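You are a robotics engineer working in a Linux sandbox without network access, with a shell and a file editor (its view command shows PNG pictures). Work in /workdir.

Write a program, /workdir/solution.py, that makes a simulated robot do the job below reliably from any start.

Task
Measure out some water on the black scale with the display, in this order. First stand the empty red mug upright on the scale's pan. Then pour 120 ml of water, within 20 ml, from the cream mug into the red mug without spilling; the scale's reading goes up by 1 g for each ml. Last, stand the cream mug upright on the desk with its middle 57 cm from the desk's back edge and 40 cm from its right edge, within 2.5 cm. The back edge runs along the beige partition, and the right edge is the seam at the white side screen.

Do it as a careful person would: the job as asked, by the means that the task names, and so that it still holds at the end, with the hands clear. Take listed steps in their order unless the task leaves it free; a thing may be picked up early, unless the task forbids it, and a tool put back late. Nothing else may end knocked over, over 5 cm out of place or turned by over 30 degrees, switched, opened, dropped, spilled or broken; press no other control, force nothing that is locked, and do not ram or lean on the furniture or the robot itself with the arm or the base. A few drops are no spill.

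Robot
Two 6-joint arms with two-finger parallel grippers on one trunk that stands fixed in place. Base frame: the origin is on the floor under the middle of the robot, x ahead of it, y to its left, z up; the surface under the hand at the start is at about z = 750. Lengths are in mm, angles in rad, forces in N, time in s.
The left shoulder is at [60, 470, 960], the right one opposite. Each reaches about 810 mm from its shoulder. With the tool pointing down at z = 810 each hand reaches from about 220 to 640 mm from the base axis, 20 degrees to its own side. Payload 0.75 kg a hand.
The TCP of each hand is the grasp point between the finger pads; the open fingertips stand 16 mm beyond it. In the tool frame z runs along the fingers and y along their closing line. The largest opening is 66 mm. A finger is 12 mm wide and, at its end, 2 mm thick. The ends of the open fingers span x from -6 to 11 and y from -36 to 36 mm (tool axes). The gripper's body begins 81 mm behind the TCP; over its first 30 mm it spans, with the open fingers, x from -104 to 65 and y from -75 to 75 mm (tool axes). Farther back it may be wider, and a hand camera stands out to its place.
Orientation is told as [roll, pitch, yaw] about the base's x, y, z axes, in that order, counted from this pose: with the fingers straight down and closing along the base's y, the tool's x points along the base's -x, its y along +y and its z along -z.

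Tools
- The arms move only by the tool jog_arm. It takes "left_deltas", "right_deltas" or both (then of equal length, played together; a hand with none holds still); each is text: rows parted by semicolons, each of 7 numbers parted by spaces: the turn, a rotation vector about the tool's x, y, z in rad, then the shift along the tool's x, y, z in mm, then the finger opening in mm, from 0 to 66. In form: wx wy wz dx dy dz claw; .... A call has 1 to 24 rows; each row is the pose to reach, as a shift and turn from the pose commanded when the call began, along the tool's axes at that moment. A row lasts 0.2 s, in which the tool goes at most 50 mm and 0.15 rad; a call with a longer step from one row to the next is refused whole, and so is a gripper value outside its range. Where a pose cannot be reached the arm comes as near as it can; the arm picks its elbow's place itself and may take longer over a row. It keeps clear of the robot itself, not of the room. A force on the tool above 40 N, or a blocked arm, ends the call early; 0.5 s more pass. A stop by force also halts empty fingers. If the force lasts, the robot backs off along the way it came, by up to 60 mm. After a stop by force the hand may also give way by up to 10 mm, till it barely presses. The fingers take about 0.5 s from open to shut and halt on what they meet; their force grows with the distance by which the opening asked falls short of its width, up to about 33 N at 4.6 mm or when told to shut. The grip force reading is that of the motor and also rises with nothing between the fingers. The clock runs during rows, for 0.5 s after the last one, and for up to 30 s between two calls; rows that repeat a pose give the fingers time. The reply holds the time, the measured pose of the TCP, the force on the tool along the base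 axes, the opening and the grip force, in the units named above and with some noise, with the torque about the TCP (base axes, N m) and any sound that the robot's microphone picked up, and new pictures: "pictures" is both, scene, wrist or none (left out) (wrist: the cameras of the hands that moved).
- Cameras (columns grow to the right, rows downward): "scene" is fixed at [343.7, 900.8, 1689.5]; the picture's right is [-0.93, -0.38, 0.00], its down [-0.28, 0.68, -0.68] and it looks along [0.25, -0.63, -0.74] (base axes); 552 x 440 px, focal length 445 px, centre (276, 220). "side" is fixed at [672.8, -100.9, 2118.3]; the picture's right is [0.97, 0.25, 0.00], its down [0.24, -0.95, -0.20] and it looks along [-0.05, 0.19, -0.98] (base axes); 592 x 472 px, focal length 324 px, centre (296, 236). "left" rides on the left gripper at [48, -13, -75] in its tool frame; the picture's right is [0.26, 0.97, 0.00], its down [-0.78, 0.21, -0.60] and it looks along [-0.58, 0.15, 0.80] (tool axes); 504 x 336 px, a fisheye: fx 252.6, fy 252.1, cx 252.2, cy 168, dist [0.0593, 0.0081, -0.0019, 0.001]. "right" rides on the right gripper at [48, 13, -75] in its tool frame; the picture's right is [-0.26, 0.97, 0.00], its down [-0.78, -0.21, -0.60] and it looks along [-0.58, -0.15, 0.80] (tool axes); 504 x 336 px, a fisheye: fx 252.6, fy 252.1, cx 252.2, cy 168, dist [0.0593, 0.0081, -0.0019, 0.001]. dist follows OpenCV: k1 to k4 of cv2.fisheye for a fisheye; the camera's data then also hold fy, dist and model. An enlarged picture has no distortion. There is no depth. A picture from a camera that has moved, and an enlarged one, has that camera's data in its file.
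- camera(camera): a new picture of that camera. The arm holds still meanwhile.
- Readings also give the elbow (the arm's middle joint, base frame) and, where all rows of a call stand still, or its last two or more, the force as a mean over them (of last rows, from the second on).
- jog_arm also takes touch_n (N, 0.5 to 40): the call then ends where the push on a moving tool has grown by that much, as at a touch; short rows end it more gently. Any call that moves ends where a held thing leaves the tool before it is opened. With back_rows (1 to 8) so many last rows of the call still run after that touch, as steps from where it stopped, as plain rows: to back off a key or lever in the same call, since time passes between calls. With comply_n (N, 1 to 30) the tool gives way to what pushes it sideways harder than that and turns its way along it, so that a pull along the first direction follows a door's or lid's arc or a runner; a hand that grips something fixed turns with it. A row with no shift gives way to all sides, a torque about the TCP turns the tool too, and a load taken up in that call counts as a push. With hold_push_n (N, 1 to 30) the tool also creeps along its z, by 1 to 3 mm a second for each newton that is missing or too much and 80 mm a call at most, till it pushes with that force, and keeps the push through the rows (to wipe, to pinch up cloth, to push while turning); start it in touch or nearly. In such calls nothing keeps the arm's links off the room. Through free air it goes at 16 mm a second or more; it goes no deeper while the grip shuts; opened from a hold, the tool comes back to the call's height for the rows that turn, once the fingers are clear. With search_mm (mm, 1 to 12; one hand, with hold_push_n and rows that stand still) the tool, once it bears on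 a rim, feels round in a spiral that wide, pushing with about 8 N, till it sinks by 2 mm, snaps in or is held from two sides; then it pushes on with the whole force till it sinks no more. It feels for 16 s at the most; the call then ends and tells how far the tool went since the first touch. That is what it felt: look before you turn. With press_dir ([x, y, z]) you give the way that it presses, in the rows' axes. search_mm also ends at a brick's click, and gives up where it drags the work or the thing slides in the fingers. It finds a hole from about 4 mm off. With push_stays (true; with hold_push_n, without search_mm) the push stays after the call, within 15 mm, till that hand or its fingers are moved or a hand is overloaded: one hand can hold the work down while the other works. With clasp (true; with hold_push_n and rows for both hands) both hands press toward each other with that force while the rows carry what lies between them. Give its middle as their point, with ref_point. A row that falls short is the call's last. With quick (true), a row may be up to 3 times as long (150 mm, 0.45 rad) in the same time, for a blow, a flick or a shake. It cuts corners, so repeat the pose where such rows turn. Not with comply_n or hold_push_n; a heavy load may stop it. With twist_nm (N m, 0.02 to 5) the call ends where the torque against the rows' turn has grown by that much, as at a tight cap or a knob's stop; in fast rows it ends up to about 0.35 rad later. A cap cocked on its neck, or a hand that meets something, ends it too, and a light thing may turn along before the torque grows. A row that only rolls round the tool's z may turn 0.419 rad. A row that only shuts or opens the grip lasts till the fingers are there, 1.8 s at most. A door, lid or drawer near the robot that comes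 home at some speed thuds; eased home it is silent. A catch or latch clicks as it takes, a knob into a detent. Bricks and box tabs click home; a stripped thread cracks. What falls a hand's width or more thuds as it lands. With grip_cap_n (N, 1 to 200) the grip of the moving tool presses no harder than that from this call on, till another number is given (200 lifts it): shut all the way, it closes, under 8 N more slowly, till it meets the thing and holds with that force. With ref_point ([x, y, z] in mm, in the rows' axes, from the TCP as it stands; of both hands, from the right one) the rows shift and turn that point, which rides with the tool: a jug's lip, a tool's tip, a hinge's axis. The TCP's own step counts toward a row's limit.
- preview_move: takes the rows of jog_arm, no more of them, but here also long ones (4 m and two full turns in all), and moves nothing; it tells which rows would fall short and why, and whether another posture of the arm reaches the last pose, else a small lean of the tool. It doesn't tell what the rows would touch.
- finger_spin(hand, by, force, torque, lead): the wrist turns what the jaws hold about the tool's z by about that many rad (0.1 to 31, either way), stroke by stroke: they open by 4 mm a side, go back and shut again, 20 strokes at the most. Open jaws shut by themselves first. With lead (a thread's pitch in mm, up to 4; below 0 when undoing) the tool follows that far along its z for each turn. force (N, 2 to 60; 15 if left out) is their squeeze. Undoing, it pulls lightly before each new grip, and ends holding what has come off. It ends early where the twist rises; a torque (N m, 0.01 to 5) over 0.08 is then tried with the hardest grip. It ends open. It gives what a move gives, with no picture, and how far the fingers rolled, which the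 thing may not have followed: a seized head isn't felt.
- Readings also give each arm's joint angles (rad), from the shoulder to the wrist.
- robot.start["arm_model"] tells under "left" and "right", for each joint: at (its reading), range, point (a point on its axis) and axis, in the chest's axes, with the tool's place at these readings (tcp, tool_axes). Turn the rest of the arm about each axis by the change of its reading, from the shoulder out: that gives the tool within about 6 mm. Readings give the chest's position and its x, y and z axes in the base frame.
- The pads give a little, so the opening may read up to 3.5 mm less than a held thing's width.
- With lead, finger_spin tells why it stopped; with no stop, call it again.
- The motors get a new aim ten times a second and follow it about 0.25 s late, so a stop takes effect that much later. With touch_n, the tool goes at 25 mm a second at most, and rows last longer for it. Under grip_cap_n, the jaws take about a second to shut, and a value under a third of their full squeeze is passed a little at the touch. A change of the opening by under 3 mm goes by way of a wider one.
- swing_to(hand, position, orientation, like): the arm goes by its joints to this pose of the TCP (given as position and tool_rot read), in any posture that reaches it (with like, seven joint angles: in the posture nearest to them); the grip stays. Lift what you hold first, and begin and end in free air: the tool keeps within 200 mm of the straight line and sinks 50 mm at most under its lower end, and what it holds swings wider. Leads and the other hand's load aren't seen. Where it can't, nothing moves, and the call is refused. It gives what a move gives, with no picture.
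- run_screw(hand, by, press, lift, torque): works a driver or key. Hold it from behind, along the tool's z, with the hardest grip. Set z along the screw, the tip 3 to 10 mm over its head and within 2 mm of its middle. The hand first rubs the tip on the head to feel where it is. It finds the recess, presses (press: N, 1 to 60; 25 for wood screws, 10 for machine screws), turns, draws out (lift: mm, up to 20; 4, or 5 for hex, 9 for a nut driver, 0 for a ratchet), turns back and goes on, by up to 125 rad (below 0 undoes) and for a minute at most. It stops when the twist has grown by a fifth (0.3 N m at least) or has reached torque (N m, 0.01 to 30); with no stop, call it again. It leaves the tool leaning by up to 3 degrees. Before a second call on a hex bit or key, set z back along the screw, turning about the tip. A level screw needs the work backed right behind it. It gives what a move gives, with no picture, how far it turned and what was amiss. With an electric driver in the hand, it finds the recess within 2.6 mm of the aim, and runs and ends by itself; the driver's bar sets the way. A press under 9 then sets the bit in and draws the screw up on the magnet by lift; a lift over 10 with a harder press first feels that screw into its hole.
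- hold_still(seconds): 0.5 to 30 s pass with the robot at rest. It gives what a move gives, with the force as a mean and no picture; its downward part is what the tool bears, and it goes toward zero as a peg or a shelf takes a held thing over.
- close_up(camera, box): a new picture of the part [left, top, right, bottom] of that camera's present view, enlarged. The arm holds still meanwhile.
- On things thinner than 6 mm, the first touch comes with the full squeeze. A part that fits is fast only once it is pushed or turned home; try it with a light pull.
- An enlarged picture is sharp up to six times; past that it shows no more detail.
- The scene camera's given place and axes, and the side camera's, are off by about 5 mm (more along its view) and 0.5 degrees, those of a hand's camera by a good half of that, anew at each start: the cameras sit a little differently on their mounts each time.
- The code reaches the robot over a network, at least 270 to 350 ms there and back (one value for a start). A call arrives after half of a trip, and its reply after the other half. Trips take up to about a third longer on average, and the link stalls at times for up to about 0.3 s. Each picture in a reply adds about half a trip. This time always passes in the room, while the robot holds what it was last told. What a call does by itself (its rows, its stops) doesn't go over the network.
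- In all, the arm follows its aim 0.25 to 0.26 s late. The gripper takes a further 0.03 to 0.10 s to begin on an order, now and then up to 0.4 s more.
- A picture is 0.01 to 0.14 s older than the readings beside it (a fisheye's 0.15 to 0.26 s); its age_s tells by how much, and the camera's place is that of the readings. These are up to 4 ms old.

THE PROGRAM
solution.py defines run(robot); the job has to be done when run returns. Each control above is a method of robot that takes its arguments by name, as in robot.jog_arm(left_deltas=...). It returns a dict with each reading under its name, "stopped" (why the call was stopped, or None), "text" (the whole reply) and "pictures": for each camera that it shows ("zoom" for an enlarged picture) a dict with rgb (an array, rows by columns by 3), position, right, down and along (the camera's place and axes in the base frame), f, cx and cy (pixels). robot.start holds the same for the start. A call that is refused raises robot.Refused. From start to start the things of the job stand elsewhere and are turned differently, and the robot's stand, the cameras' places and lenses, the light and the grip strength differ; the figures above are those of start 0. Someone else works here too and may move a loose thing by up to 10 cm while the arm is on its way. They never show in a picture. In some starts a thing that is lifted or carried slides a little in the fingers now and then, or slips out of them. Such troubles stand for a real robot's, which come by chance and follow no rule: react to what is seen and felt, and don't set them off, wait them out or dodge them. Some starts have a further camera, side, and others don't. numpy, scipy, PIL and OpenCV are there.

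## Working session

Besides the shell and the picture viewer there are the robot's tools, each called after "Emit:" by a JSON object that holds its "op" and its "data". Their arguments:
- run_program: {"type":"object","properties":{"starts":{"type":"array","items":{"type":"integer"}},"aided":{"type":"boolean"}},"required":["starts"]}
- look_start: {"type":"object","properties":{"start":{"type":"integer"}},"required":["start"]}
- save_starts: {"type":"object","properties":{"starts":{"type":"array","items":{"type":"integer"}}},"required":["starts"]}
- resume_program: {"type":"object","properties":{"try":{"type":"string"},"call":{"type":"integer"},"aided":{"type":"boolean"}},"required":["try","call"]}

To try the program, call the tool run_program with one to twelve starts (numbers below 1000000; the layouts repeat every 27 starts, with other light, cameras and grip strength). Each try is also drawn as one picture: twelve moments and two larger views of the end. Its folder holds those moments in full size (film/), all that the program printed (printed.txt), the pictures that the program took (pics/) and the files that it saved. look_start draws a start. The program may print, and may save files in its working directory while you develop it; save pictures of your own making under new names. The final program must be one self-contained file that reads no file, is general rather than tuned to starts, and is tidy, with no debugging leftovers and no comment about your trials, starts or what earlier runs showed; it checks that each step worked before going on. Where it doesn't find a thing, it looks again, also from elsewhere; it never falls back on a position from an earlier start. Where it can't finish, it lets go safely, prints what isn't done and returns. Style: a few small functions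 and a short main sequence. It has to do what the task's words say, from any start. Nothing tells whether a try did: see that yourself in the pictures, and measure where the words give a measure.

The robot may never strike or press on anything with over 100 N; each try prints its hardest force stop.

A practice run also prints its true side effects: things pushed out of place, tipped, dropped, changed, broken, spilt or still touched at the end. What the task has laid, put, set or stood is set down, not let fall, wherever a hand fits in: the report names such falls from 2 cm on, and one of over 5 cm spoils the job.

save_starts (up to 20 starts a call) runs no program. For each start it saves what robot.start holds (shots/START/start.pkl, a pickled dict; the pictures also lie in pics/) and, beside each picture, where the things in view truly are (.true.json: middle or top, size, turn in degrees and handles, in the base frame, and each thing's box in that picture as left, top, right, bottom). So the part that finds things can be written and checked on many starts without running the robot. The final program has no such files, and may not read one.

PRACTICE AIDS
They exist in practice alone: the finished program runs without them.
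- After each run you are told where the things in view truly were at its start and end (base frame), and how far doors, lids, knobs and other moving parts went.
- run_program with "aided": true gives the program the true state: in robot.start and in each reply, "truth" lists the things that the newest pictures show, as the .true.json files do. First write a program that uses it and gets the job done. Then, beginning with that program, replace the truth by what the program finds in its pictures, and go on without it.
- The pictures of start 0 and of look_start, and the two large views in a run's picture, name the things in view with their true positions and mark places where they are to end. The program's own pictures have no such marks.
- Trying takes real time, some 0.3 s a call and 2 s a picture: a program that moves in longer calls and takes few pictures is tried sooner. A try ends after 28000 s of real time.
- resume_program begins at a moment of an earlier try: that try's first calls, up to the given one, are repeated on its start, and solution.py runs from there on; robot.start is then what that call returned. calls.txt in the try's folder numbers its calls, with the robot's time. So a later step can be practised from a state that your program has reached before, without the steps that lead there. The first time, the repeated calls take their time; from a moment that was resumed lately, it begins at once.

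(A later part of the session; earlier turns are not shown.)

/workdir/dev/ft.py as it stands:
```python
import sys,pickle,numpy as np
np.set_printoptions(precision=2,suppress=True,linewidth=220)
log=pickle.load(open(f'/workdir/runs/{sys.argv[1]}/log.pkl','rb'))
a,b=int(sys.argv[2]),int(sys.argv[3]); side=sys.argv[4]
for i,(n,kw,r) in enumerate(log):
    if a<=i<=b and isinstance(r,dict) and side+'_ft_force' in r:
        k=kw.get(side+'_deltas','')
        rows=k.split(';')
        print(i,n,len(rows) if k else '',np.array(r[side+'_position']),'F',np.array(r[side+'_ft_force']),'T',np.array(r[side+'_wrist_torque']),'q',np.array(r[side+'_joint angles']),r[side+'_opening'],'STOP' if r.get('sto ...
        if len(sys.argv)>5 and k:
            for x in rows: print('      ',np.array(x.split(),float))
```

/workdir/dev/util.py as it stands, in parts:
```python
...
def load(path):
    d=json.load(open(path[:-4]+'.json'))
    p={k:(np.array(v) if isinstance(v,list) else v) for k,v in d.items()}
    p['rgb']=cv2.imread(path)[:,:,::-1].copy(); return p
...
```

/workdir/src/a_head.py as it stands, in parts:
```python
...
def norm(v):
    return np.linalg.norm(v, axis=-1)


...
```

```bash
cd /workdir/dev; cut -c1-230 ../runs/031_start55/trace.txt | sed -n '/TAKE cream right/,$p' | grep -v -E 'display|look sc si \|' | sed -E 's/\| scale.*\| cream/| cream/' | head -44; cut -c1-280 ../runs/031_start56/trace.txt | sed -n '/TAKE red/,/TAKE cream/p' | sed -E 's/\| scale.*\| red/| red/; s/\| cream.*//' | head -40
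```

```text
[ 85 t=  152] TAKE cream right [ 525.3 -109.2  823. ] lean 30 facing 45 grip-handle -101
[ 86 t=  155] settle right [ 525.3 -109.2  865. ] [-0.8 -0.5 -0.8] [-0.3  0.3 -0.2] elbow 1.43 M 0.93
[ 89 t=  162] lifted [-0.2 -1.9 31.9] M 1.25
[ 93 t=  164] look sc si ri | cream mug scsiri [ 4  6 -1] h-8 tilt 2.5/2 hold r35 bite21 lean-26 roll5 gap 8.1 raw 19 | play r [ 0.2  0.4 -0.3  0.3  0.2  0. ]
[ 93 t=  164] route [[548, -135, 787], [387, -28, 787], [387, -28, 787]]
[ 98 t=  172] look sc si ri | cream mug scsiri [ 2  3 -2] h-8 tilt 1.2/1 hold r35 bite21 lean-27 roll4 gap 8.1 raw 18 | play r [ 0.   0.5 -0.3 -0.2  0.4  0.3]
[ 98 t=  172] SET cream mug [386.7 -27.5 749.5] handle -90
[ 99 t=  175] settle right [351.9 -22.2 835.1] [0.7 0.  0.6] [-0.1 -0.3  0.4] elbow 1.61 M 1.15
[108 t=  188] look sc si ri | cream mug sisc [6 4 0] h2 | play r [0.  0.1 0.1 0.  0.1 0. ]
[108 t=  188] relay True inf
[117 t=  209] look sc si le | cream mug lesisc [6 4 0] h2 | play l [ 0.   0.   0.   0.1  0.1 -0. ]
[117 t=  209] TAKE cream left [348.6 -30.8 822.9] lean 45 facing -100 grip-handle -95
[118 t=  212] settle left [348.6 -30.8 864.9] [ 0.1 -0.2  0.7] [-0.   0.1 -0. ] elbow 1.52 M 0.91
[121 t=  219] lifted [-0.   1.4 30.1] M 1.23
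[125 t=  222] look sc si le | cream mug sile [12  3 -1] h18 tilt 11.1/13 hold r36 bite10 lean34 roll1 gap 6.2 raw 12 | play l [-0.   0.  -0.1  0.9  0.2  0.3]
[125 t=  222] route [[379, -50, 787], [470, 78, 787], [470, 78, 787]]
[134 t=  238] look sc si le ri | cream mug scsileri [ 9 11  0] h19 tilt 4.7/5 hold r36 bite8 lean29 roll1 gap 5.4 raw 9 | play l [-0.1  0.1 -0.3  0.6  0.3  0.1] | play r [ 0.   
[143 t=  249] WEIGH 300
[144 t=  255] settle left [558.4  28.6 969.4] [-1.4  0.1  1.3] [ 0.4 -0.3 -0.4] elbow 1.16 M 1.36
[150 t=  259] look sc si le ri | cream mug scsileri [ 9  8 -2] h15 tilt 33.4/35 hold r36 bite6 lean28 roll0 gap 4.6 raw 6 | play l [ 0.1  0.1 -0.3  0.4 -0.1 -0.2] | play r [-0.  
[151 t=  263] settle left [563.9  29.6 971.8] [1.  1.6 0.4] [ 0.3 -0.2 -0. ] elbow 1.08 M 1.38
[157 t=  267] look sc si le ri | cream mug scsileri [ 8 10 -3] h15 tilt 33.7/35 hold r35 bite6 lean27 roll0 gap 4.6 raw 6 | play l [ 0.1  0.1 -0.3  0.1 -0.   0. ] | play r [-0.
[157 t=  267] BURST 48.0 67.0
[164 t=  278] look sc si le ri | cream mug sileri [ 9  8 -2] h13 tilt 44.8/47 hold r33 bite4 lean28 roll2 gap 4.6 raw 5 | play l [ 0.1  0.1 -0.2  0.6 -0.3 -0.1] | play r [-0.  -0
[164 t=  278] reached 64.8
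[170 t=  286] WEIGH 404
[171 t=  288] settle left [577.7  33.1 963.6] [1.3 1.1 1.5] [ 0.2 -0.4  0.1] elbow 1.13 M 1.32
[177 t=  292] look sc si le ri | cream mug scsileri [ 9  8 -3] h12 tilt 44.9/47 hold r35 bite4 lean28 roll1 gap 4.6 raw 4 | play l [ 0.2  0.1 -0.2 -0.  -0.2 -0.2] | play r [-0.  
[177 t=  292] BURST 64.8 67.6
[184 t=  302] look sc si le ri | cream mug sileri [ 8  9 -4] h12 tilt 47.7/49 hold r34 bite5 lean27 roll-0 gap 4.6 raw 4 | play l [ 0.2  0.  -0.1 -0.2 -0.1 -0.2] | play r [-0. -
[184 t=  302] reached 68.2
[190 t=  311] WEIGH 422
[194 t=  330] !!! Mishap the left hand cannot set the cream mug down at [493. -49. 749.]
[195 t=  331] route [[478, 73, 885], [387, -27, 885], [387, -27, 770]]
[198 t=  342] SET cream mug [386.8 -27.3 749.9] handle -80
[199 t=  344] settle left [353.5 -21.3 852.1] [-1.2  1.2  0.4] [ 0.2  0.2 -0.2] elbow 1.36 M 1.18
[214 t=  375] look sc si ri | cream mug risisc [6 3 1] h4 | play r [ 0.   0.1  0.  -0.4 -0.2 -0.1]
[214 t=  375] TAKE cream right [378.5   9.1 823.1] lean 30 facing 25 grip-handle -161
[215 t=  378] settle right [378.5   9.1 865.1] [-1.  -0.2  1.2] [ 0. -0.  0.] elbow 1.43 M 0.92
[218 t=  385] lifted [ 0.3 -2.2 31.2] M 1.16
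[222 t=  388] look sc si ri | cream mug scsiri [ 6  4 -1] h2 tilt 0.7/1 hold r36 bite18 lean-29 roll6 gap 8.1 raw 17 | play r [ 0.1  0.2 -0.  -0.5 -0.3  0.2]
[222 t=  388] route [[387, -28, 787], [487, -41, 787], [487, -41, 787]]
[227 t=  395] look sc si ri | cream mug scsiri [ 6  5 -1] h1 tilt 0.4/0 hold r35 bite18 lean-29 roll6 gap 8.1 raw 17 | play r [ 0.1  0.2 -0.2 -0.2  0.1 -0. ]
[227 t=  395] SET cream mug [486.7 -41.2 749.5] handle -50
[ 51 t=   95] TAKE red left [343.1  11.6 823.1] lean 45 facing -100 grip-handle 115
[ 52 t=   98] settle left [343.1  11.6 865.1] [-0.5  0.9  1.2] [-0.  -0.1  0.1] elbow 1.7 M 0.84
[ 55 t=  105] lifted [ 1.3  0.6 40.3] M 1.0
[ 59 t=  108] look sc si le | red mug scsile [ 0  5 -2] h17 tilt 17.7/19 hold r37 bite-1 lean28 roll-1 gap 4.6 raw 0
[ 59 t=  108] !!! Mishap the red mug is sliding out of the fingers
[ 60 t=  110] SET red mug [371.7 -21.5 750. ] handle 69
[ 62 t=  116] settle left [334.9 -15.8 857.8] [-1.  -0.7 -1.3] [-0.1  0.1 -0.2] elbow 1.46 M 1.07
[ 72 t=  136] look sc si | red mug sisc [6 2 0] h-3
[ 79 t=  150] look sc si le | red mug lesisc [6 2 1] h-3
[ 79 t=  150] TAKE red left [334.4 -25.3 823. ] lean 45 facing -101 grip-handle 135
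[ 80 t=  153] settle left [334.4 -25.3 865. ] [ 1.3  0.4 -1.3] [ 0.1 -0.2  0.2] elbow 1.58 M 0.89
[ 83 t=  160] lifted [-1.   0.5 34. ] M 1.06
[ 87 t=  162] look sc si le | red mug scsile [ 2  8 -2] h19 tilt 14.5/16 hold r37 bite8 lean30 roll3 gap 5.0 raw 9
[ 87 t=  162] !!! Mishap the left hand cannot set the red mug down at [599.  68. 767.]
[ 88 t=  165] SET red mug [366.5 -51.  750. ] handle 49
[ 89 t=  168] settle left [330.  -47.  848.7] [ 0.1 -0.2 -0.3] [-0.  -0.   0.1] elbow 1.33 M 1.13
[ 98 t=  188] look sc si | red mug scsi [5 1 0] h-1
[105 t=  202] look sc si le | red mug lescsi [5 2 1] h0
[105 t=  202] TAKE red left [328.3 -57.7 823.1] lean 45 facing -101 grip-handle 154
[106 t=  205] settle left [328.3 -57.7 865.1] [ 0.8 -1.9  1.6] [-0.4 -0.4  0. ] elbow 1.45 M 0.93
[109 t=  212] lifted [-2.3  1.4 33.5] M 1.11
[113 t=  215] look sc si le | red mug scsile [ 4  5 -1] h9 tilt 6.4/8 hold r37 bite11 lean38 roll4 gap 7.9 raw 11
[113 t=  215] route [[360, -66, 787], [599, 68, 787], [599, 68, 787]]
[119 t=  225] look sc si le | red mug scsile [3 3 0] h9 tilt 0.5/1 hold r38 bite11 lean38 roll3 gap 7.9 raw 14
[119 t=  225] SET red mug [598.5  67.8 767.2] handle 70
[120 t=  228] settle left [567.8  45.8 863.5] [-0.6  0.7 -1.4] [ 0.3  0.1 -0.2] elbow 1.08 M 1.25
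[129 t=  242] look sc si le | red mug lesisc [6 2 0] h-1
[131 t=  242] look sc si | red mug sisc [7 2 0] h-1
[133 t=  242] look sc si | red mug sisc [7 2 0] h-1
[141 t=  267] look sc si ri | red mug scrisi [6 2 0] h-1
[141 t=  267] TAKE cream right [ 502.9 -149.   822.7] lean 15 facing 55 grip-handle -89
```

```bash
cd /workdir/dev; cat t5.py; cat cases.py | head -60
```

```text
from replay import *
class Stop(Exception): pass
def setup(s):
    r=Replay('/workdir/runs/015_start0/log.pkl'); job=Job(r); T=truth_of(things(s)); sg=job.sight
    for t in sg.things: t.place(T[t.name.split()[0]][0],spin(Z,T[t.name.split()[0]][1]),t.spread)
    sg.desk.place(T['desk'][0],spin(Z,T['desk'][1]),EXACT); job.locate=lambda *a:None
    return job
def M(arm,pose,hold,load):
    j=inverse(arm.side,*compose(pose,hold))
    return 'X' if j is None else f'M{moments(arm.side,j,load,pose[0]+pose[1][:,2]*47)[1]:.2f}/e{j[2]:.2f}'
if __name__=='__main__':
  for s in map(int,sys.argv[1:]):
    job=setup(s); plan=job.plan; t0=time.time(); out=[]
    job.sight.look=lambda *a:[]
    def spots(mug,views):
        sp=job.sight.desk.at(grid(np.arange(-660,-300,30),np.arange(100,800,30),[0]).reshape(-1,3))
        discs=sp[:,None]+54*heading(ANGLES[::2])
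        return sp[~job.scale.covers(discs).any(1)&(norm(sp-job.sight.mark())>70)&(sp[:,0]>230)&(norm(sp-mug.p)>90)]
    plan.free_spots=spots
    def fetch(mug,onward):
      for _ in range(3):
        later=onward(); lm=later.min(); later=later-min(lm,99); costs=plan.picking(mug)+later
        if costs.min()>RELAY_COST and job.relay(mug,later,costs.min()): out.append('RELAYED'); continue
        r,c=np.unravel_index(np.argmin(costs),costs.shape); h=plan.holds[r]
        out.append(f"{mug.name[0].upper()} {costs.min():.1f}+{lm:.1f} {h.arm.side[0]} lean{h.lean/DEG:.0f} s{h.side} γ{wrap(ANGLES[c])/DEG:.0f} "+M(h.arm,(mug.p,mug.R@spin(Z,ANGLES[c])),h.pose,mug.mass))
        mug.hold=compose((np.zeros(3),spin(Z,ANGLES[c])),h.settled); mug.holder=h.arm
        if mug is job.cream and later.shape==plan.free_lip.shape and np.isinf(later[np.isinf(plan.free_lip)]).all():
            co=plan.pouring(h.arm,mug.hold,job.red.p)+job.clear_of_red_handle(); g=ANGLES[np.argmin(co)]
            ol=plan.outlooks(job.other(h.arm),g) if costs.min()<np.inf else []; ph=pouring_hold(mug.hold)
            out.append(f'pour {co.min():.1f} g{wrap(g)/DEG:.0f} '+M(h.arm,beside(job.red.p,g,h.arm),ph,.55)+' '+' '.join(M(h.arm,tilted(job.red.p,g,t,5,12),ph,.43) for t in (34,70))+(f' out {ol[0][0]:.1f}' if ol else ' NO OUTLOOK'))
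            mug.mass=.43; put(mug,job.sight.mark); raise Stop
        return
    def put(mug,place,wish=0,middle=0):
        foot=place(); costs=plan.standing(mug,mug.holder,mug.hold,foot,False)+plan.handle_room(mug,foot)+wish; R=spin(Z,ANGLES[np.argmin(costs)])
        out.append(f'put {foot[:2].round()} {costs.min():.1f} h{wrap(ANGLES[np.argmin(costs)])/DEG:.0f} '+M(mug.holder,(foot,R),mug.hold,mug.mass)); mug.holder=None; mug.place(foot,R,STANDING)
    job.fetch,job.put=fetch,put
    try: job.pour()
    except Stop: pass
    print(s,' | '.join(out),f'{time.time()-t0:.0f}s',flush=True)
import sys,glob,re,collections
R=collections.defaultdict(list)
for d in sorted(glob.glob(f'/workdir/runs/{sys.argv[1]}_start*')):
    c=None
    for l in open(d+'/trace.txt'):
        t=l[14:].strip()
        if t.startswith('CASE'): c=t[5:]; R[c].append('')
        elif c and t.startswith('GAP'): R[c][-1]+='('+t[4:]+')'
        elif c and t.startswith('!!!'): R[c][-1]+=' !'
        elif c:
            m=re.search(r'tilt ([\d.]+)/(\d+) hold r(\d+) bite(-?\d+) lean(-?\d+) roll(-?\d+) gap (\d[\d.]*)',t)
            if m: R[c][-1]+=f" {m[4]}/{abs(int(m[5]))}/{m[7]}"
for c,v in R.items(): print(c.ljust(9),' | '.join(x.ljust(36) for x in v))
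```

```bash
cd /workdir/dev; python ft.py 031_start78 100 139 left | grep -v swing; python - <<'E'
import pickle,glob,numpy as np
# force readings after moving calls, by elbow angle
rows=[]
for d in sorted(glob.glob('/workdir/runs/03[01]_start*')+glob.glob('/workdir/runs/029_start*')):
    log=pickle.load(open(d+'/log.pkl','rb')); m=[]
    for n,k,r in log:
        if n=='jog_arm' and isinstance(r,dict):
            s='left' if 'left_deltas' in k else 'right'
            m.append((np.linalg.norm(r[s+'_ft_force']),r[s+'_joint angles'][3]))
    m=np.array(m); i=np.argmax(m[:,0]); print(d.split('/')[-1],'maxF %.0f at elbow %.2f; min elbow %.2f'%(m[i,0],m[i,1],m[:,1].min()),end=' | ')
E
```

```text
100 jog_arm 6 [584.3 172.3 857.1] F [ -6.1   3.1 -11.2] T [-0.04 -0.29  0.02] q [ 0.47  0.96  0.    0.7   0.15  1.36 -0.58] 5.6 
101 jog_arm 11 [577.4 171.9 846.1] F [-24.9  12.   -6.4] T [-0.12 -0.3   0.07] q [ 0.47  0.95  0.    0.76  0.15  1.33 -0.58] 5.6 STOP
103 jog_arm 4 [578.4 173.3 847.1] F [16.5 -7.3 -3. ] T [ 0.15  0.18 -0.05] q [ 0.47  0.95  0.    0.76  0.15  1.33 -0.58] 5.6 
106 jog_arm 6 [577.3 173.5 855.4] F [-11.8   5.9  -3.5] T [-0.07 -0.41  0.1 ] q [ 0.47  0.95  0.    0.72  0.14  1.38 -0.57] 5.6 STOP
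108 jog_arm 4 [577.4 174.6 854.5] F [-6.5  3.1 -8.2] T [-0.11 -0.38  0.02] q [ 0.47  0.95  0.    0.73  0.14  1.37 -0.57] 5.6 
111 jog_arm 11 [569.  164.5 850.5] F [-28.4  15.5  -7.1] T [-0.18 -0.36  0.07] q [ 0.49  0.95  0.    0.74  0.14  1.36 -0.56] 5.6 STOP
113 jog_arm 4 [569.4 165.5 850.3] F [ 20.2 -10.5  -3.9] T [ 0.12  0.17 -0.04] q [ 0.49  0.95  0.    0.75  0.14  1.36 -0.56] 5.6 
116 jog_arm 6 [570.2 164.6 862.3] F [ -8.9   5.  -12.5] T [-0.15 -0.34  0.03] q [ 0.49  0.95  0.    0.7   0.14  1.41 -0.55] 5.6 
117 jog_arm 11 [562.9 165.6 852.8] F [-25.5  13.4  -8. ] T [-0.16 -0.35  0.08] q [ 0.5   0.94  0.    0.76  0.14  1.38 -0.55] 5.6 STOP
119 jog_arm 4 [562.9 166.5 853.5] F [ 7.  -4.5 -4.5] T [ 0.11  0.14 -0.01] q [ 0.5   0.94  0.    0.76  0.14  1.38 -0.55] 5.6 
122 jog_arm 11 [555.6 168.5 839.5] F [-26.7  13.9  -6.3] T [-0.12 -0.36  0.05] q [ 0.5   0.93  0.    0.83  0.14  1.35 -0.55] 5.6 STOP
124 jog_arm 4 [556.  169.2 839.8] F [15.7 -8.1 -3.1] T [ 0.15  0.23 -0.02] q [ 0.5   0.93  0.    0.83  0.13  1.34 -0.55] 5.4 
127 jog_arm 6 [549.8 172.2 840.4] F [ 2.5 -2.  -0.8] T [ 0.25  0.13 -0.03] q [ 0.5   0.93  0.    0.83  0.13  1.38 -0.55] 5.4 STOP
129 jog_arm 4 [550.9 172.9 840.1] F [-4.8  3.  -7.7] T [-0.14 -0.36  0.02] q [ 0.5   0.93  0.    0.83  0.13  1.38 -0.55] 5.4 
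132 jog_arm 6 [548.3 173.8 848.6] F [-3.5  1.4 -2.4] T [ 0.02 -0.15  0.03] q [ 0.5   0.93  0.    0.8   0.13  1.43 -0.55] 5.4 STOP
134 jog_arm 4 [548.7 174.6 848.1] F [12.2 -6.5 -4.9] T [0.15 0.14 0.04] q [ 0.5   0.93  0.    0.8   0.12  1.42 -0.55] 5.4 
137 jog_arm 6 [548.3 175.3 856.3] F [  4.5  -2.9 -11.8] T [0.02 0.01 0.  ] q [ 0.5   0.93  0.    0.77  0.12  1.46 -0.54] 5.4 
138 jog_arm 11 [542.1 173.6 852.2] F [-24.6  13.7  -6.1] T [-0.12 -0.33  0.06] q [ 0.51  0.91  0.    0.82  0.13  1.44 -0.53] 5.4 STOP
029_start10 maxF 21 at elbow 1.54; min elbow 0.93 | 029_start12 maxF 22 at elbow 1.47; min elbow 0.91 | 029_start13 maxF 18 at elbow 2.07; min elbow 1.02 | 029_start15 maxF 17 at elbow 2.02; min elbow 0.96 | 029_start17 maxF 16 at elbow 1.80; min elbow 0.85 | 029_start3 maxF 21 at elbow 1.45; min elbow 1.26 | 029_start7 maxF 15 at elbow 2.07; min elbow 1.07 | 029_start8 maxF 18 at elbow 1.78; min elbow 1.07 | 030_start11 maxF 20 at elbow 1.51; min elbow 1.01 | 030_start14 maxF 17 at elbow 1.53; min elbow 1.07 | 030_start18 maxF 17 at elbow 1.40; min elbow 1.02 | 030_start19 maxF 14 at elbow 0.98; min elbow 0.98 | 030_start20 maxF 19 at elbow 1.67; min elbow 1.10 | 030_start21 maxF 17 at elbow 1.02; min elbow 1.02 | 030_start23 maxF 19 at elbow 1.74; min elbow 0.88 | 030_start4 maxF 20 at elbow 1.67; min elbow 1.07 | 030_start5 maxF 19 at elbow 0.98; min elbow 0.97 | 030_start9 maxF 21 at elbow 1.23; min elbow 0.85 | 031_start4 maxF 21 at elbow 1.46; min elbow 1.07 | 031_start54 maxF 24 at elbow 1.49; min elbow 0.87 | 031_start55 maxF 22 at elbow 1.37; min elbow 0.89 | 031_start56 maxF 23 at elbow 1.32; min elbow 0.85 | 031_start60 maxF 19 at elbow 1.47; min elbow 0.92 | 031_start63 maxF 24 at elbow 0.86; min elbow 0.86 | 031_start66 maxF 22 at elbow 1.24; min elbow 0.91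 | 031_start70 maxF 24 at elbow 0.86; min elbow 0.86 | 031_start76 maxF 16 at elbow 0.96; min elbow 0.96 | 031_start78 maxF 33 at elbow 0.74; min elbow 0.65 | 031_start79 maxF 17 at elbow 1.61; min elbow 1.01 | 031_start80 maxF 20 at elbow 1.00; min elbow 1.00 | 
```

```bash
cd /workdir; cat build.sh; wc -l src/*; cat src/a_head.py src/c_arm.py src/e_plan.py
```

```text
#!/bin/sh
cd /workdir
if [ "$1" = final ]; then cat src/[a-g]_*.py > solution.py
else cat src/[a-g]_*.py dev/rec.py dev/trace.py > solution.py; for x in "$@"; do echo "$x" >> solution.py; done; fi
python -c "import ast;ast.parse(open('/workdir/solution.py').read())"
   83 src/a_head.py
  402 src/b_vision.py
  206 src/c_arm.py
  178 src/d_sight.py
  183 src/e_plan.py
  379 src/f_job.py
   18 src/g_main.py
 1449 total
"""Stand the red mug on the scale, pour 120 ml into it from the cream mug, and set the cream mug down at its mark.

Lengths are in mm, angles in rad, and places are in the robot's base frame.
"""
import collections
import contextlib
import copy
import itertools

import cv2
import numpy as np
from scipy.ndimage import gaussian_filter1d, maximum_filter, uniform_filter1d
from scipy.spatial.distance import cdist
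from scipy.spatial.transform import Rotation

AMOUNT, FROM_BACK, FROM_RIGHT = 120, 570.0, 400.0
DESK_Z, SCALE_Z = 750.0, 768.0
MUG_R, MUG_H, WALL_R, HANDLE_R = 39.0, 95.0, 37.0, 77.0
EMPTY_MASS, FULL_MASS, POURED_MASS = 0.3, 0.55, 0.43
SCALE_HALF, DISPLAY_HALF = np.array([110.0, 85.0]), np.array([12.0, 30.0])
PAN_AT, DISPLAY_AT = np.array([18.0, 0.0, 0.0]), np.array([-86.5, 0.0, 0.0])
SCREEN_LENGTH, SCREEN_H = 505.0, 200.0
PLATFORM_X, PLATFORM_Z = 165.0, 835.0
X, Y, Z = np.eye(3)
DOWN = np.diag([-1.0, 1.0, -1.0])
CUBE = np.array(list(itertools.product((-1.0, 1.0), repeat=3)))
DEG = np.pi / 180


class Failure(Exception):
    """The job cannot be finished."""


class Mishap(Failure):
    """Something went amiss that another try may mend."""


# ---------------------------------------------------------------- geometry

def norm(v):
    return np.linalg.norm(v, axis=-1)


def unit(v):
    return v / (norm(v)[..., None] + 1e-12)


def turn(vector):
    return Rotation.from_rotvec(vector).as_matrix()


def turn_of(matrix):
    return Rotation.from_matrix(matrix).as_rotvec()


def spin(axis, angle):
    c, s = np.cos(angle), np.sin(angle)
    return np.array([[c, 0, s], [0, 1, 0], [-s, 0, c]] if axis is Y else [[c, -s, 0], [s, c, 0], [0, 0, 1]])


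def compose(pose, local):
    return pose[0] + pose[1] @ local[0], pose[1] @ local[1]


def between(start, end, share):
    return start[0] + share * (end[0] - start[0]), turn(share * turn_of(end[1] @ start[1].T)) @ start[1]


def heading(angle):
    return np.stack([np.cos(angle), np.sin(angle), np.zeros_like(angle, float)], -1)


def azimuth(v):
    return np.arctan2(v[..., 1], v[..., 0])


def wrap(angle):
    return (angle + np.pi) % (2 * np.pi) - np.pi


def grid(*axes):
    return np.stack(np.meshgrid(*axes, indexing='ij'), -1).astype(float)


# ---------------------------------------------------------------- the arms

MIRROR = {'left': np.array([-1, 1, 1, -1, 1, -1]), 'right': np.ones(6)}
SHOULDER = {'left': np.array([60.0, 470.0, 960.0]), 'right': np.array([60.0, -470.0, 960.0])}
UPPER_ARM, KINK, FOREARM, WRIST = 305.9, 0.1965, 300.0, 199.8
LOWEST = np.array([-3.05, -1.81, 0.03, -3.05, -1.83, -3.05])
HIGHEST = np.array([3.05, 1.22, 3.10, 3.05, 2.19, 3.05])
MASSES, EASY_MOMENT, SURE_MOMENT = np.array([0.8, 1.0, 0.45]), 1.19, 1.28
SAG, DRAG, FRICTION = np.array([0, 0.032, 0.0135, 0, 0, 0]), 0.011, np.array([0.003, 0.010, 0.003, 0.0045, 0.004, 0.004])
ROW_TIME, WIDE, CLEAR_Z = 0.2, 66.0, 1020.0


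def chain(side, joints):
    """The shoulder, elbow, wrist and TCP, and the tool's axes, at these joint angles."""
    q = joints * MIRROR[side]
    forearm = spin(Z, q[0]) @ spin(Y, q[1] + q[2])
    R = forearm @ spin(Z, q[3]) @ spin(Y, q[4]) @ spin(Z, q[5])
    links = [SHOULDER[side], UPPER_ARM * (spin(Z, q[0]) @ spin(Y, q[1] + KINK))[:, 2], FOREARM * forearm[:, 2], WRIST * R[:, 2]]
    return np.cumsum(links, axis=0), R


def forward(side, joints):
    points, R = chain(side, joints)
    return points[-1], R


def inverse(side, p, R):
    """The joint angles for a tool pose, elbow up and wrist bent down; None if it is out of reach."""
    wrist = p - WRIST * R[:, 2] - SHOULDER[side]
    cosine = (wrist @ wrist - UPPER_ARM ** 2 - FOREARM ** 2) / (2 * UPPER_ARM * FOREARM)
    if abs(cosine) > 1:
        return None
    bend, waist = np.arccos(cosine), azimuth(wrist)
    lift = np.arctan2(norm(wrist[:2]), wrist[2]) - np.arctan2(FOREARM * np.sin(bend), UPPER_ARM + FOREARM * cosine) - KINK
    M = (spin(Z, waist) @ spin(Y, lift + bend + KINK)).T @ R
    return MIRROR[side] * [waist, lift, bend + KINK, azimuth(M[:, 2]), np.arccos(M[2, 2]), np.arctan2(M[2, 1], -M[2, 0])]


def joint_path(side, poses, stride):
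    """The joint angles for a row of tool poses; None if one is out of reach or a joint would jump between two."""
    path = [inverse(side, *pose) for pose in poses]
    if any(joints is None for joints in path) or np.abs(np.diff(path, axis=0)).max() > stride:
        return None
    return path


def moments(side, joints, load=0.0, place=None):
    """What gravity asks of each joint, in kg m, with a load at this place or else at the TCP."""
    points = chain(side, joints)[0]
    radii = np.r_[points, [points[-1] if place is None else place]] @ heading(joints[0] * MIRROR[side][0]) / 1000
    return np.array([0, *((radii[1:] - radius) @ [*MASSES, load] for radius in radii[:2]), 0, 0, 0])


def tool(facing, lean=0.0):
    """Tool axes with the camera looking towards this azimuth and the fingers leaning that way from straight down."""
    return spin(Z, facing) @ spin(Y, -lean) @ DOWN


def eased(seconds):
    count = max(1, int(np.ceil(seconds / ROW_TIME)))
    return (1 - np.cos(np.pi * np.arange(1, count + 1) / count)) / 2


def strain(side, p, R, load=0.0, place=None):
    """How awkward and heavy a tool pose is: 0 for an easy one, infinite for one beyond the joints or near a dead point."""
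    joints = inverse(side, p, R)
    if joints is None:
        return np.inf
    margins = np.r_[np.minimum(joints - LOWEST, HIGHEST - joints) - 0.15, joints[2] - 0.85, joints[4] - 0.25]
    heavy = (max(moments(side, joints, load, place)[1] - EASY_MOMENT, 0) / 0.06) ** 2
    return np.inf if margins.min() < 0 else np.clip(1 - margins / 0.5, 0, 1) ** 2 @ [1, 1, 1, 1, 1, 1, 5, 1] + heavy


class Arm:
    """One arm. Poses are true ones: its joints' offsets, sag and friction are made up for here."""

    def __init__(self, robot, side):
        self.robot, self.side = robot, side
        self.offsets, self.play, self.bias = np.zeros((3, 6))
        self.opening, self.load = WIDE, 0.0
        self.note(robot.start)
        self.take_bearings()

    def note(self, reply):
        self.joints = np.delete(reply[self.side + '_joint angles'], 2)
        self.gap = reply[self.side + '_opening']

    def pose(self):
        return forward(self.side, self.joints + self.offsets + self.play)

    def take_bearings(self):
        """Commands the pose that the arm has, since rows count from the commanded one."""
        self.command = self.joints - SAG * moments(self.side, self.joints, self.load)
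        p, R = forward(self.side, self.command)
        with contextlib.suppress(self.robot.Refused):
            self.note(self.robot.swing_to(hand=self.side, position=p.tolist(), like=np.insert(self.command, 2, 0).tolist(),
                                          orientation=Rotation.from_matrix(R @ DOWN).as_euler('xyz').tolist()))

    def jog(self, commands):
        """Plays joint commands as rows."""
        poses = [forward(self.side, self.command)]
        for command in commands:
            start, end = poses[-1], forward(self.side, command)
            count = int(max(norm(end[0] - start[0]) / 49, norm(turn_of(end[1] @ start[1].T)) / 0.148)) + 1
            poses += [between(start, end, k / count) for k in range(1, count + 1)]
        for first in range(0, len(poses) - 1, 24):
            p0, R0 = poses[first]
            rows = [[*turn_of(R0.T @ R), *(R0.T @ (p - p0)), self.opening] for p, R in poses[first + 1:first + 25]]
            text = '; '.join(' '.join(f'{value:.5f}' for value in row) for row in rows)
            reply = self.robot.jog_arm(**{self.side + '_deltas': text})
            self.note(reply)
            if reply['stopped']:
                self.take_bearings()
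                raise Mishap(f'the {self.side} arm was stopped: {reply["stopped"]}')
        self.command = commands[-1]

    def follow(self, path, rest=2, learn=0.5):
        """Goes along true joint angles, one set a row, leading each joint by its friction and easing off at the end."""
        path = np.array(path) - self.offsets - self.play
        lead, commands = np.zeros(6), []
        for joints, step in zip(path, np.diff([self.joints, *path], axis=0)):
            lead, weight = np.clip(lead + step / 0.003, -1, 1), moments(self.side, joints, self.load)
            still = joints - SAG * weight - self.bias
            commands.append(still + lead * (FRICTION + DRAG * np.abs(weight)))
        self.jog(commands + [commands[-1]] * rest + [still])
        self.bias = self.bias + learn * np.clip(self.joints - path[-1], -0.03, 0.03) * np.abs(lead)

    def solve(self, poses):
        path = joint_path(self.side, [self.pose(), *poses], 1.5)
        if path is None:
            raise Mishap(f'the {self.side} hand cannot reach {poses[-1][0].round()}')
        return path[1:]

    def move(self, p, R, speed=120.0, learn=0.5):
        """Goes in a straight line, at this mean speed; a radian counts as 250 mm."""
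        start = self.pose()
        length = max(norm(p - start[0]), 250 * norm(turn_of(R @ start[1].T)))
        self.follow(self.solve([between(start, (p, R), share) for share in eased(length / speed + 0.3)]), learn=learn)

    def settle(self, p, R, speed=120.0):
        """Goes to a pose and corrects what the arm falls short of it."""
        for _ in range(3):
            self.move(p, R, speed)
            now = self.pose()
            if norm(now[0] - p) < 3 and norm(turn_of(now[1] @ R.T)) < 0.02:
                return

    def overloaded(self, pose, load):
        """Whether the shoulder may be too weak to rise from this pose with this load."""
        joints = inverse(self.side, *pose)
        return joints is None or moments(self.side, joints, load)[1] > SURE_MOMENT

    def spared(self, poses):
        """These poses, shifted a little inwards, or as far outwards as it takes for the shoulder not to rise."""
        shifted = [self.pose()]
        for p, R in poses:
            joints = inverse(self.side, *shifted[-1])
            elbow = chain(self.side, self.joints if joints is None else joints)[0][1] - SHOULDER[self.side]
            wrist = p - WRIST * R[:, 2] - SHOULDER[self.side]
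            shift = norm(elbow[:2]) + np.sqrt(max(FOREARM ** 2 - (wrist[2] - elbow[2]) ** 2, 0)) - norm(wrist[:2])
            shifted.append((p + np.clip(shift, -7, 28) * heading(azimuth(wrist)), R))
        return shifted[1:]

    def swing(self, angle):
        """Turns the hand about the vertical through its wrist."""
        p, R = self.pose()
        turns = [spin(Z, angle * share) @ R for share in eased(abs(angle) / 0.25)]
        self.follow(self.solve([(p + WRIST * (S - R)[:, 2], S) for S in turns]), learn=0)

    def raised(self, p, R, height):
        """A pose lifted to this height, or as near to it as the arm reaches with ease."""
        poses = [(p + rise * Z, R) for rise in np.arange(height - p[2], 0, -10)]
        return next((pose for pose in poses if strain(self.side, *pose) < np.inf), (p, R))

    def travel(self, p, R):
        """Takes the empty hand to a pose by its joints, by way of a height that clears all things."""
        if self.pose()[0][2] < CLEAR_Z - 20:
            self.move(*self.raised(*self.pose(), CLEAR_Z), speed=150)
        self.play[:] = 0
        start, end = self.joints + self.offsets, inverse(self.side, *self.raised(p, R, CLEAR_Z))
        seconds = np.max(np.abs(end - start) / [0.35, 0.35, 0.4, 0.6, 0.5, 0.5]) + 0.5
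        self.follow([start + (end - start) * share for share in eased(seconds)])
        if norm(self.pose()[0] - p) > 15:
            self.move(p, R)

    def park(self):
        rest = SHOULDER[self.side] + [190, 0, 140]
        if norm(self.pose()[0] - rest) > 40:
            self.opening = WIDE
            self.travel(rest, tool(0))

    def grip(self, opening):
        self.opening = opening
        self.jog([self.command] * 4)

    def vantages(self, target, facing, distance, height):
        """Easy poses from which the hand's camera sees a point, with costs: the less, the nearer to what is asked."""
        found = []
        for swing, back in itertools.product(np.arange(-180, 180, 10) * DEG, range(75, 700, 25)):
            p = (target - back * heading(facing + swing)) * [1, 1, 0] + height * Z
            R = tool(facing + swing, np.arctan2(back, height - target[2]) - 14 * DEG)
            cost = strain(self.side, p, R) + abs(swing) / 0.4 + abs(back - distance) / 100
            if cost < np.inf and p[0] > PLATFORM_X + 30:
                found.append((cost, (p, R)))
        return sorted(found, key=lambda entry: entry[0])


# ---------------------------------------------------------------- planning

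RELAY_COST = 9.0
Hold = collections.namedtuple('Hold', 'arm pose settled lean side')
ANGLES = np.arange(36) * 10 * DEG
SUMS = (np.arange(36)[:, None] + np.arange(36)) % 36
BITE, ABOVE, CARRY_Z = 22.0, 60.0, SCALE_Z + 19
HAND = np.concatenate([grid(np.linspace(*span, count), np.linspace(-half, half, count), [z]).reshape(-1, 3)
                       for z, span, half, count in ((16, (-6, 6), 21, 2), (-15, (-10, 12), 34, 2), (-48, (-15, 18), 47, 3),
                                                    (-81, (-104, 65), 75, 6), (-140, (-104, 75), 75, 6),
                                                    (-200, (-60, 60), 60, 4))])
SHELL = np.concatenate([MUG_R * heading(ANGLES[::2]) + height * Z for height in (0, 32, 64, MUG_H)]
                       + [[(55, 0, 25), (72, 0, 45), (HANDLE_R, 0, 66), (62, 0, 88)]])


def pinch(lean, side, bite=BITE):
    """The pose of a tool that pinches a mug's rim on the mug's x, which is on the tool's left (side 1) or right."""
    return np.array([WALL_R, -side * (4 + 6 * np.tan(lean)), MUG_H - bite]), tool(-side * np.pi / 2, lean)


def hold_of(arm, lean, side):
    """A way to hold a mug, with the pose to which it settles once lifted: the curved wall wedges leaning fingers out."""
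    return Hold(arm, pinch(lean, side), pinch(0.82 * lean, side, BITE - 16 * lean ** 2), lean, side)


def back_of(hold):
    """The azimuth of a held mug's back, which is opposite the lip that it pours over; that lip lies towards the wrist."""
    grip = azimuth(hold[0])
    return grip + 0.7 * np.arcsin(hold[1][:, 2] @ heading(grip + np.pi / 2))


def pouring_hold(hold):
    """The pose of the tool that holds a mug, in the mug's axes turned to have x towards its back."""
    return compose((np.zeros(3), spin(Z, -back_of(hold))), hold)


def tilted(red, back, degrees, reach=0, gap=14):
    """The pose of a mug that pours, its x towards this azimuth, with its lip so far beyond the red mug's middle."""
    tilt = degrees * DEG
    R = spin(Z, back) @ spin(Y, -tilt)
    rise = gap + max(min((MUG_R + reach) / np.tan(tilt), MUG_H * np.cos(tilt)), 0)
    return red - reach * heading(back) + (MUG_H + rise) * Z - R @ [-MUG_R, 0, MUG_H], R


def beside(red, back, arm):
    """The upright pose from which the pouring mug begins to tilt; near enough to the shoulder to be raised there."""
    offset = (2 * MUG_R + 26) * heading(back)
    inwards = (SHOULDER[arm.side] - red - offset) * [1, 1, 0]
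    drawn = offset + np.clip(norm(inwards) - 545, 0, 130) * unit(inwards)
    return red + max(norm(drawn), norm(offset)) * unit(drawn) + 70 * Z, spin(Z, back)


def crowding(gap):
    return np.inf if gap < 4 else max(2 - gap / 15, 0) ** 2


def apart_from_handle(angle, least):
    """The cost of a direction that lies this far from a handle's."""
    spare = np.abs(wrap(angle)) - least * DEG
    return np.where(spare < 0, np.inf, np.clip(1 - spare / 0.5, 0, 1))


def relative(costs):
    return costs - costs.min() if costs.min() < np.inf else np.zeros_like(costs)


class Planner:
    """Rates ways to handle a mug. Its tables run over holds and over the angle from the handle round to the grip."""

    def __init__(self, sight):
        self.sight = sight
        self.holds = [hold_of(arm, lean, side) for arm in sight.arms.values()
                      for lean in DEG * np.array([0, 15, 30, 38, 45]) for side in (1, -1)]
        self.free_lip = np.array([apart_from_handle(ANGLES + back_of(hold.settled) + np.pi, 60) for hold in self.holds])

    def room(self, points, mug):
        """The least gap between points and the furniture or the standing mugs other than this one."""
        desk = (points - self.sight.desk.p) @ self.sight.desk.R
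        gaps = [np.maximum(points[:, 0] - PLATFORM_X, points[:, 2] - PLATFORM_Z),
                np.max([np.abs(desk[:, 1]) - 25, -SCREEN_LENGTH - 10 - desk[:, 0], desk[:, 2] - SCREEN_H], axis=0)]
        for other in (self.sight.red, self.sight.cream):
            if other is not mug and not other.holder:
                x, y, z = ((points - other.p) @ other.R).T
                flat = np.minimum(np.hypot(x, y) - MUG_R, np.hypot(x - x.clip(0, HANDLE_R - 7), y) - 7)
                gaps.append(np.maximum(flat, z - MUG_H))
        return np.min(gaps)

    def cost(self, arm, hold, load, poses, ignored):
        """How awkward and how tight it is to hold a mug in these poses."""
        tools = [compose(pose, hold) for pose in poses]
        total = np.inf if joint_path(arm.side, tools, 1.6) is None else 0
        for pose, (p, R) in zip(poses, tools):
            total += strain(arm.side, p, R, load, pose[0] + pose[1][:, 2] * MUG_H / 2)
            if total == np.inf:
                return total
            twist = wrap(azimuth(R[:, 1]) - np.pi / 2 - azimuth(p - SHOULDER[arm.side]))
            total += twist ** 4 / 3 + crowding(self.room(p + HAND @ R.T, ignored))
        return total / len(poses)

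    def standing(self, mug, arm, hold, foot, lifting):
        """Costs of lifting a mug at this place or of lowering it there, by the azimuth of the hold's x."""
        load, rises = (0.8 * mug.mass, (0, ABOVE)) if lifting else (0.5 * mug.mass, (0, CARRY_Z - foot[2]))
        return np.array([self.cost(arm, hold, load, [(foot + rise * Z, spin(Z, angle)) for rise in rises], mug)
                         for angle in ANGLES])

    def handle_room(self, mug, foot):
        """Costs of a mug's standing at this place, by its handle's azimuth."""
        return np.array([crowding(self.room(foot + SHELL @ spin(Z, handle).T, mug)) for handle in ANGLES])

    def pouring(self, arm, hold, red):
        """Costs of pouring into a mug at this place, by the azimuth of the cream mug's back."""
        def poses(back):
            tilts = [tilted(red, back, degrees) for degrees in (34, 50, 67, 85)]
            return [beside(red, back, arm), between(beside(red, back, arm), tilts[0], 0.5), *tilts]

        detour = 1 - np.cos(ANGLES - azimuth(self.sight.cream.p - red))
        return detour + [self.cost(arm, pouring_hold(hold), POURED_MASS, poses(back), self.sight.red) for back in ANGLES]

    def stands(self, mug, foot, lifting):
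        """The table for a mug that is lifted at this place or lowered there, by its handle's azimuth as well."""
        table = np.array([self.standing(mug, hold.arm, hold.pose if lifting else hold.settled, foot, lifting)
                          + 6 * lifting * hold.lean ** 4 for hold in self.holds])
        behind = np.array([wrap(-hold.side * ANGLES) for hold in self.holds])
        spare = np.where(behind > 0, behind - 0.6 * np.array([[hold.lean] for hold in self.holds]), -behind) - 45 * DEG
        return table[:, SUMS] + np.where(spare < 0, np.inf, np.clip(1 - spare / 0.4, 0, 1))[:, :, None]

    def picking(self, mug):
        return self.stands(mug, mug.p, True)[:, :, round(azimuth(mug.R[:, 0]) / ANGLES[1]) % 36]

    def putting(self, mug, foot, wish=0):
        return (self.stands(mug, foot, False) + self.handle_room(mug, foot) + wish).min(2)

    def serving(self, red):
        """Costs of pouring, by hold and by the azimuth of the back, with what it takes to set the mug aside afterwards."""
        aside = self.putting(self.sight.cream, self.sight.mark()).min(1).clip(0, RELAY_COST)
        return np.array([self.pouring(hold.arm, hold.settled, red) for hold in self.holds]) + aside[:, None]

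    def free_spots(self, mug, views):
        """Places on plain, bare desk, well away from the scale and the mark."""
        desk, scale = self.sight.desk, self.sight.scale
        spots = desk.at(grid(np.arange(-660, -300, 30), np.arange(100, 800, 30), [0]).reshape(-1, 3))
        discs = spots[:, None] + np.concatenate([radius * heading(ANGLES[::2]) for radius in (12, 26, 40, 54)])
        bare = np.zeros(len(spots), bool)
        for view in views:
            light, yellow, red = (view.read(channel, discs) for channel in (LIGHT, YELLOW, RED))
            bare |= (light.min(1) > 0.55) & (np.ptp(light, axis=1) < 0.3) & (np.abs([yellow, red]).max((0, 2)) < 0.09)
        return spots[bare & ~scale.covers(discs).any(1) & (norm(spots - self.sight.mark()) > 70)]

    def route(self, mug, end):
        """A low way for a held mug to this pose, as the mug's poses; round what is in the way, else over it."""
        def fares(way):
            poses = [between(a, b, share) for a, b in zip([start, *way], way) for share in np.linspace(0, 1, 8)]
            tools = [compose(pose, mug.hold) for pose in poses]
            gaps = [self.room(np.r_[p + SHELL @ R.T, q + HAND @ S.T], mug) for (p, R), (q, S) in zip(poses, tools)]
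            reached = joint_path(mug.holder.side, tools, 2.0) is not None
            return min(*gaps, 18) - min(gaps[0], gaps[-1], 18) if reached else -np.inf

        mug.ride()
        start, across = (mug.p, mug.R), np.cross(Z, unit((end[0] - mug.p) * [1, 1, 0]))
        ways = []
        for height, swerve in itertools.product((CARRY_Z, SCALE_Z + MUG_H + 22), (0, 40, -40, 80, -80, 130, -130)):
            first, last = ((np.r_[p[:2], height], R) for p, R in (start, end))
            middle = between(first, last, 0.5)
            ways.append([first, *[(middle[0] + swerve * across, middle[1])] * (swerve != 0), last, end])
        return max(ways, key=lambda way: min(fares(way), -2))

    def outlooks(self, arm, back):
        """Poses from which the free hand sees the display and both mugs, clear of the pouring; the best first."""
        sight, display, red = self.sight, self.sight.scale.at(DISPLAY_AT), self.sight.red.p
        poses = [beside(red, back, sight.cream.holder), *(tilted(red, back, degrees) for degrees in (40, 60, 85))]
        tools = [compose(pose, pouring_hold(sight.cream.hold)) for pose in poses]
        swept = [np.r_[p + SHELL @ R.T, q + HAND @ S.T] for (p, R), (q, S) in zip(poses, tools)]
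        target, found = (display + sight.red.at(Z * MUG_H)) / 2, []
        for height in (950, 1030, 1110):
            for cost, (p, R) in arm.vantages(target, azimuth(target - SHOULDER[arm.side]), 200, height):
                hand = p + HAND @ R.T
                if cdist(hand, np.concatenate(swept)).min() > 90 and self.room(hand, None) > 60:
                    line = np.linspace(display, p + R @ [48, 0, -75], 30)
                    hidden = self.room(line, None) < 25 or cdist(line, swept[1]).min() < 35
                    found.append((cost + 6 * hidden, (p, R)))
        return sorted(found, key=lambda entry: entry[0])
```

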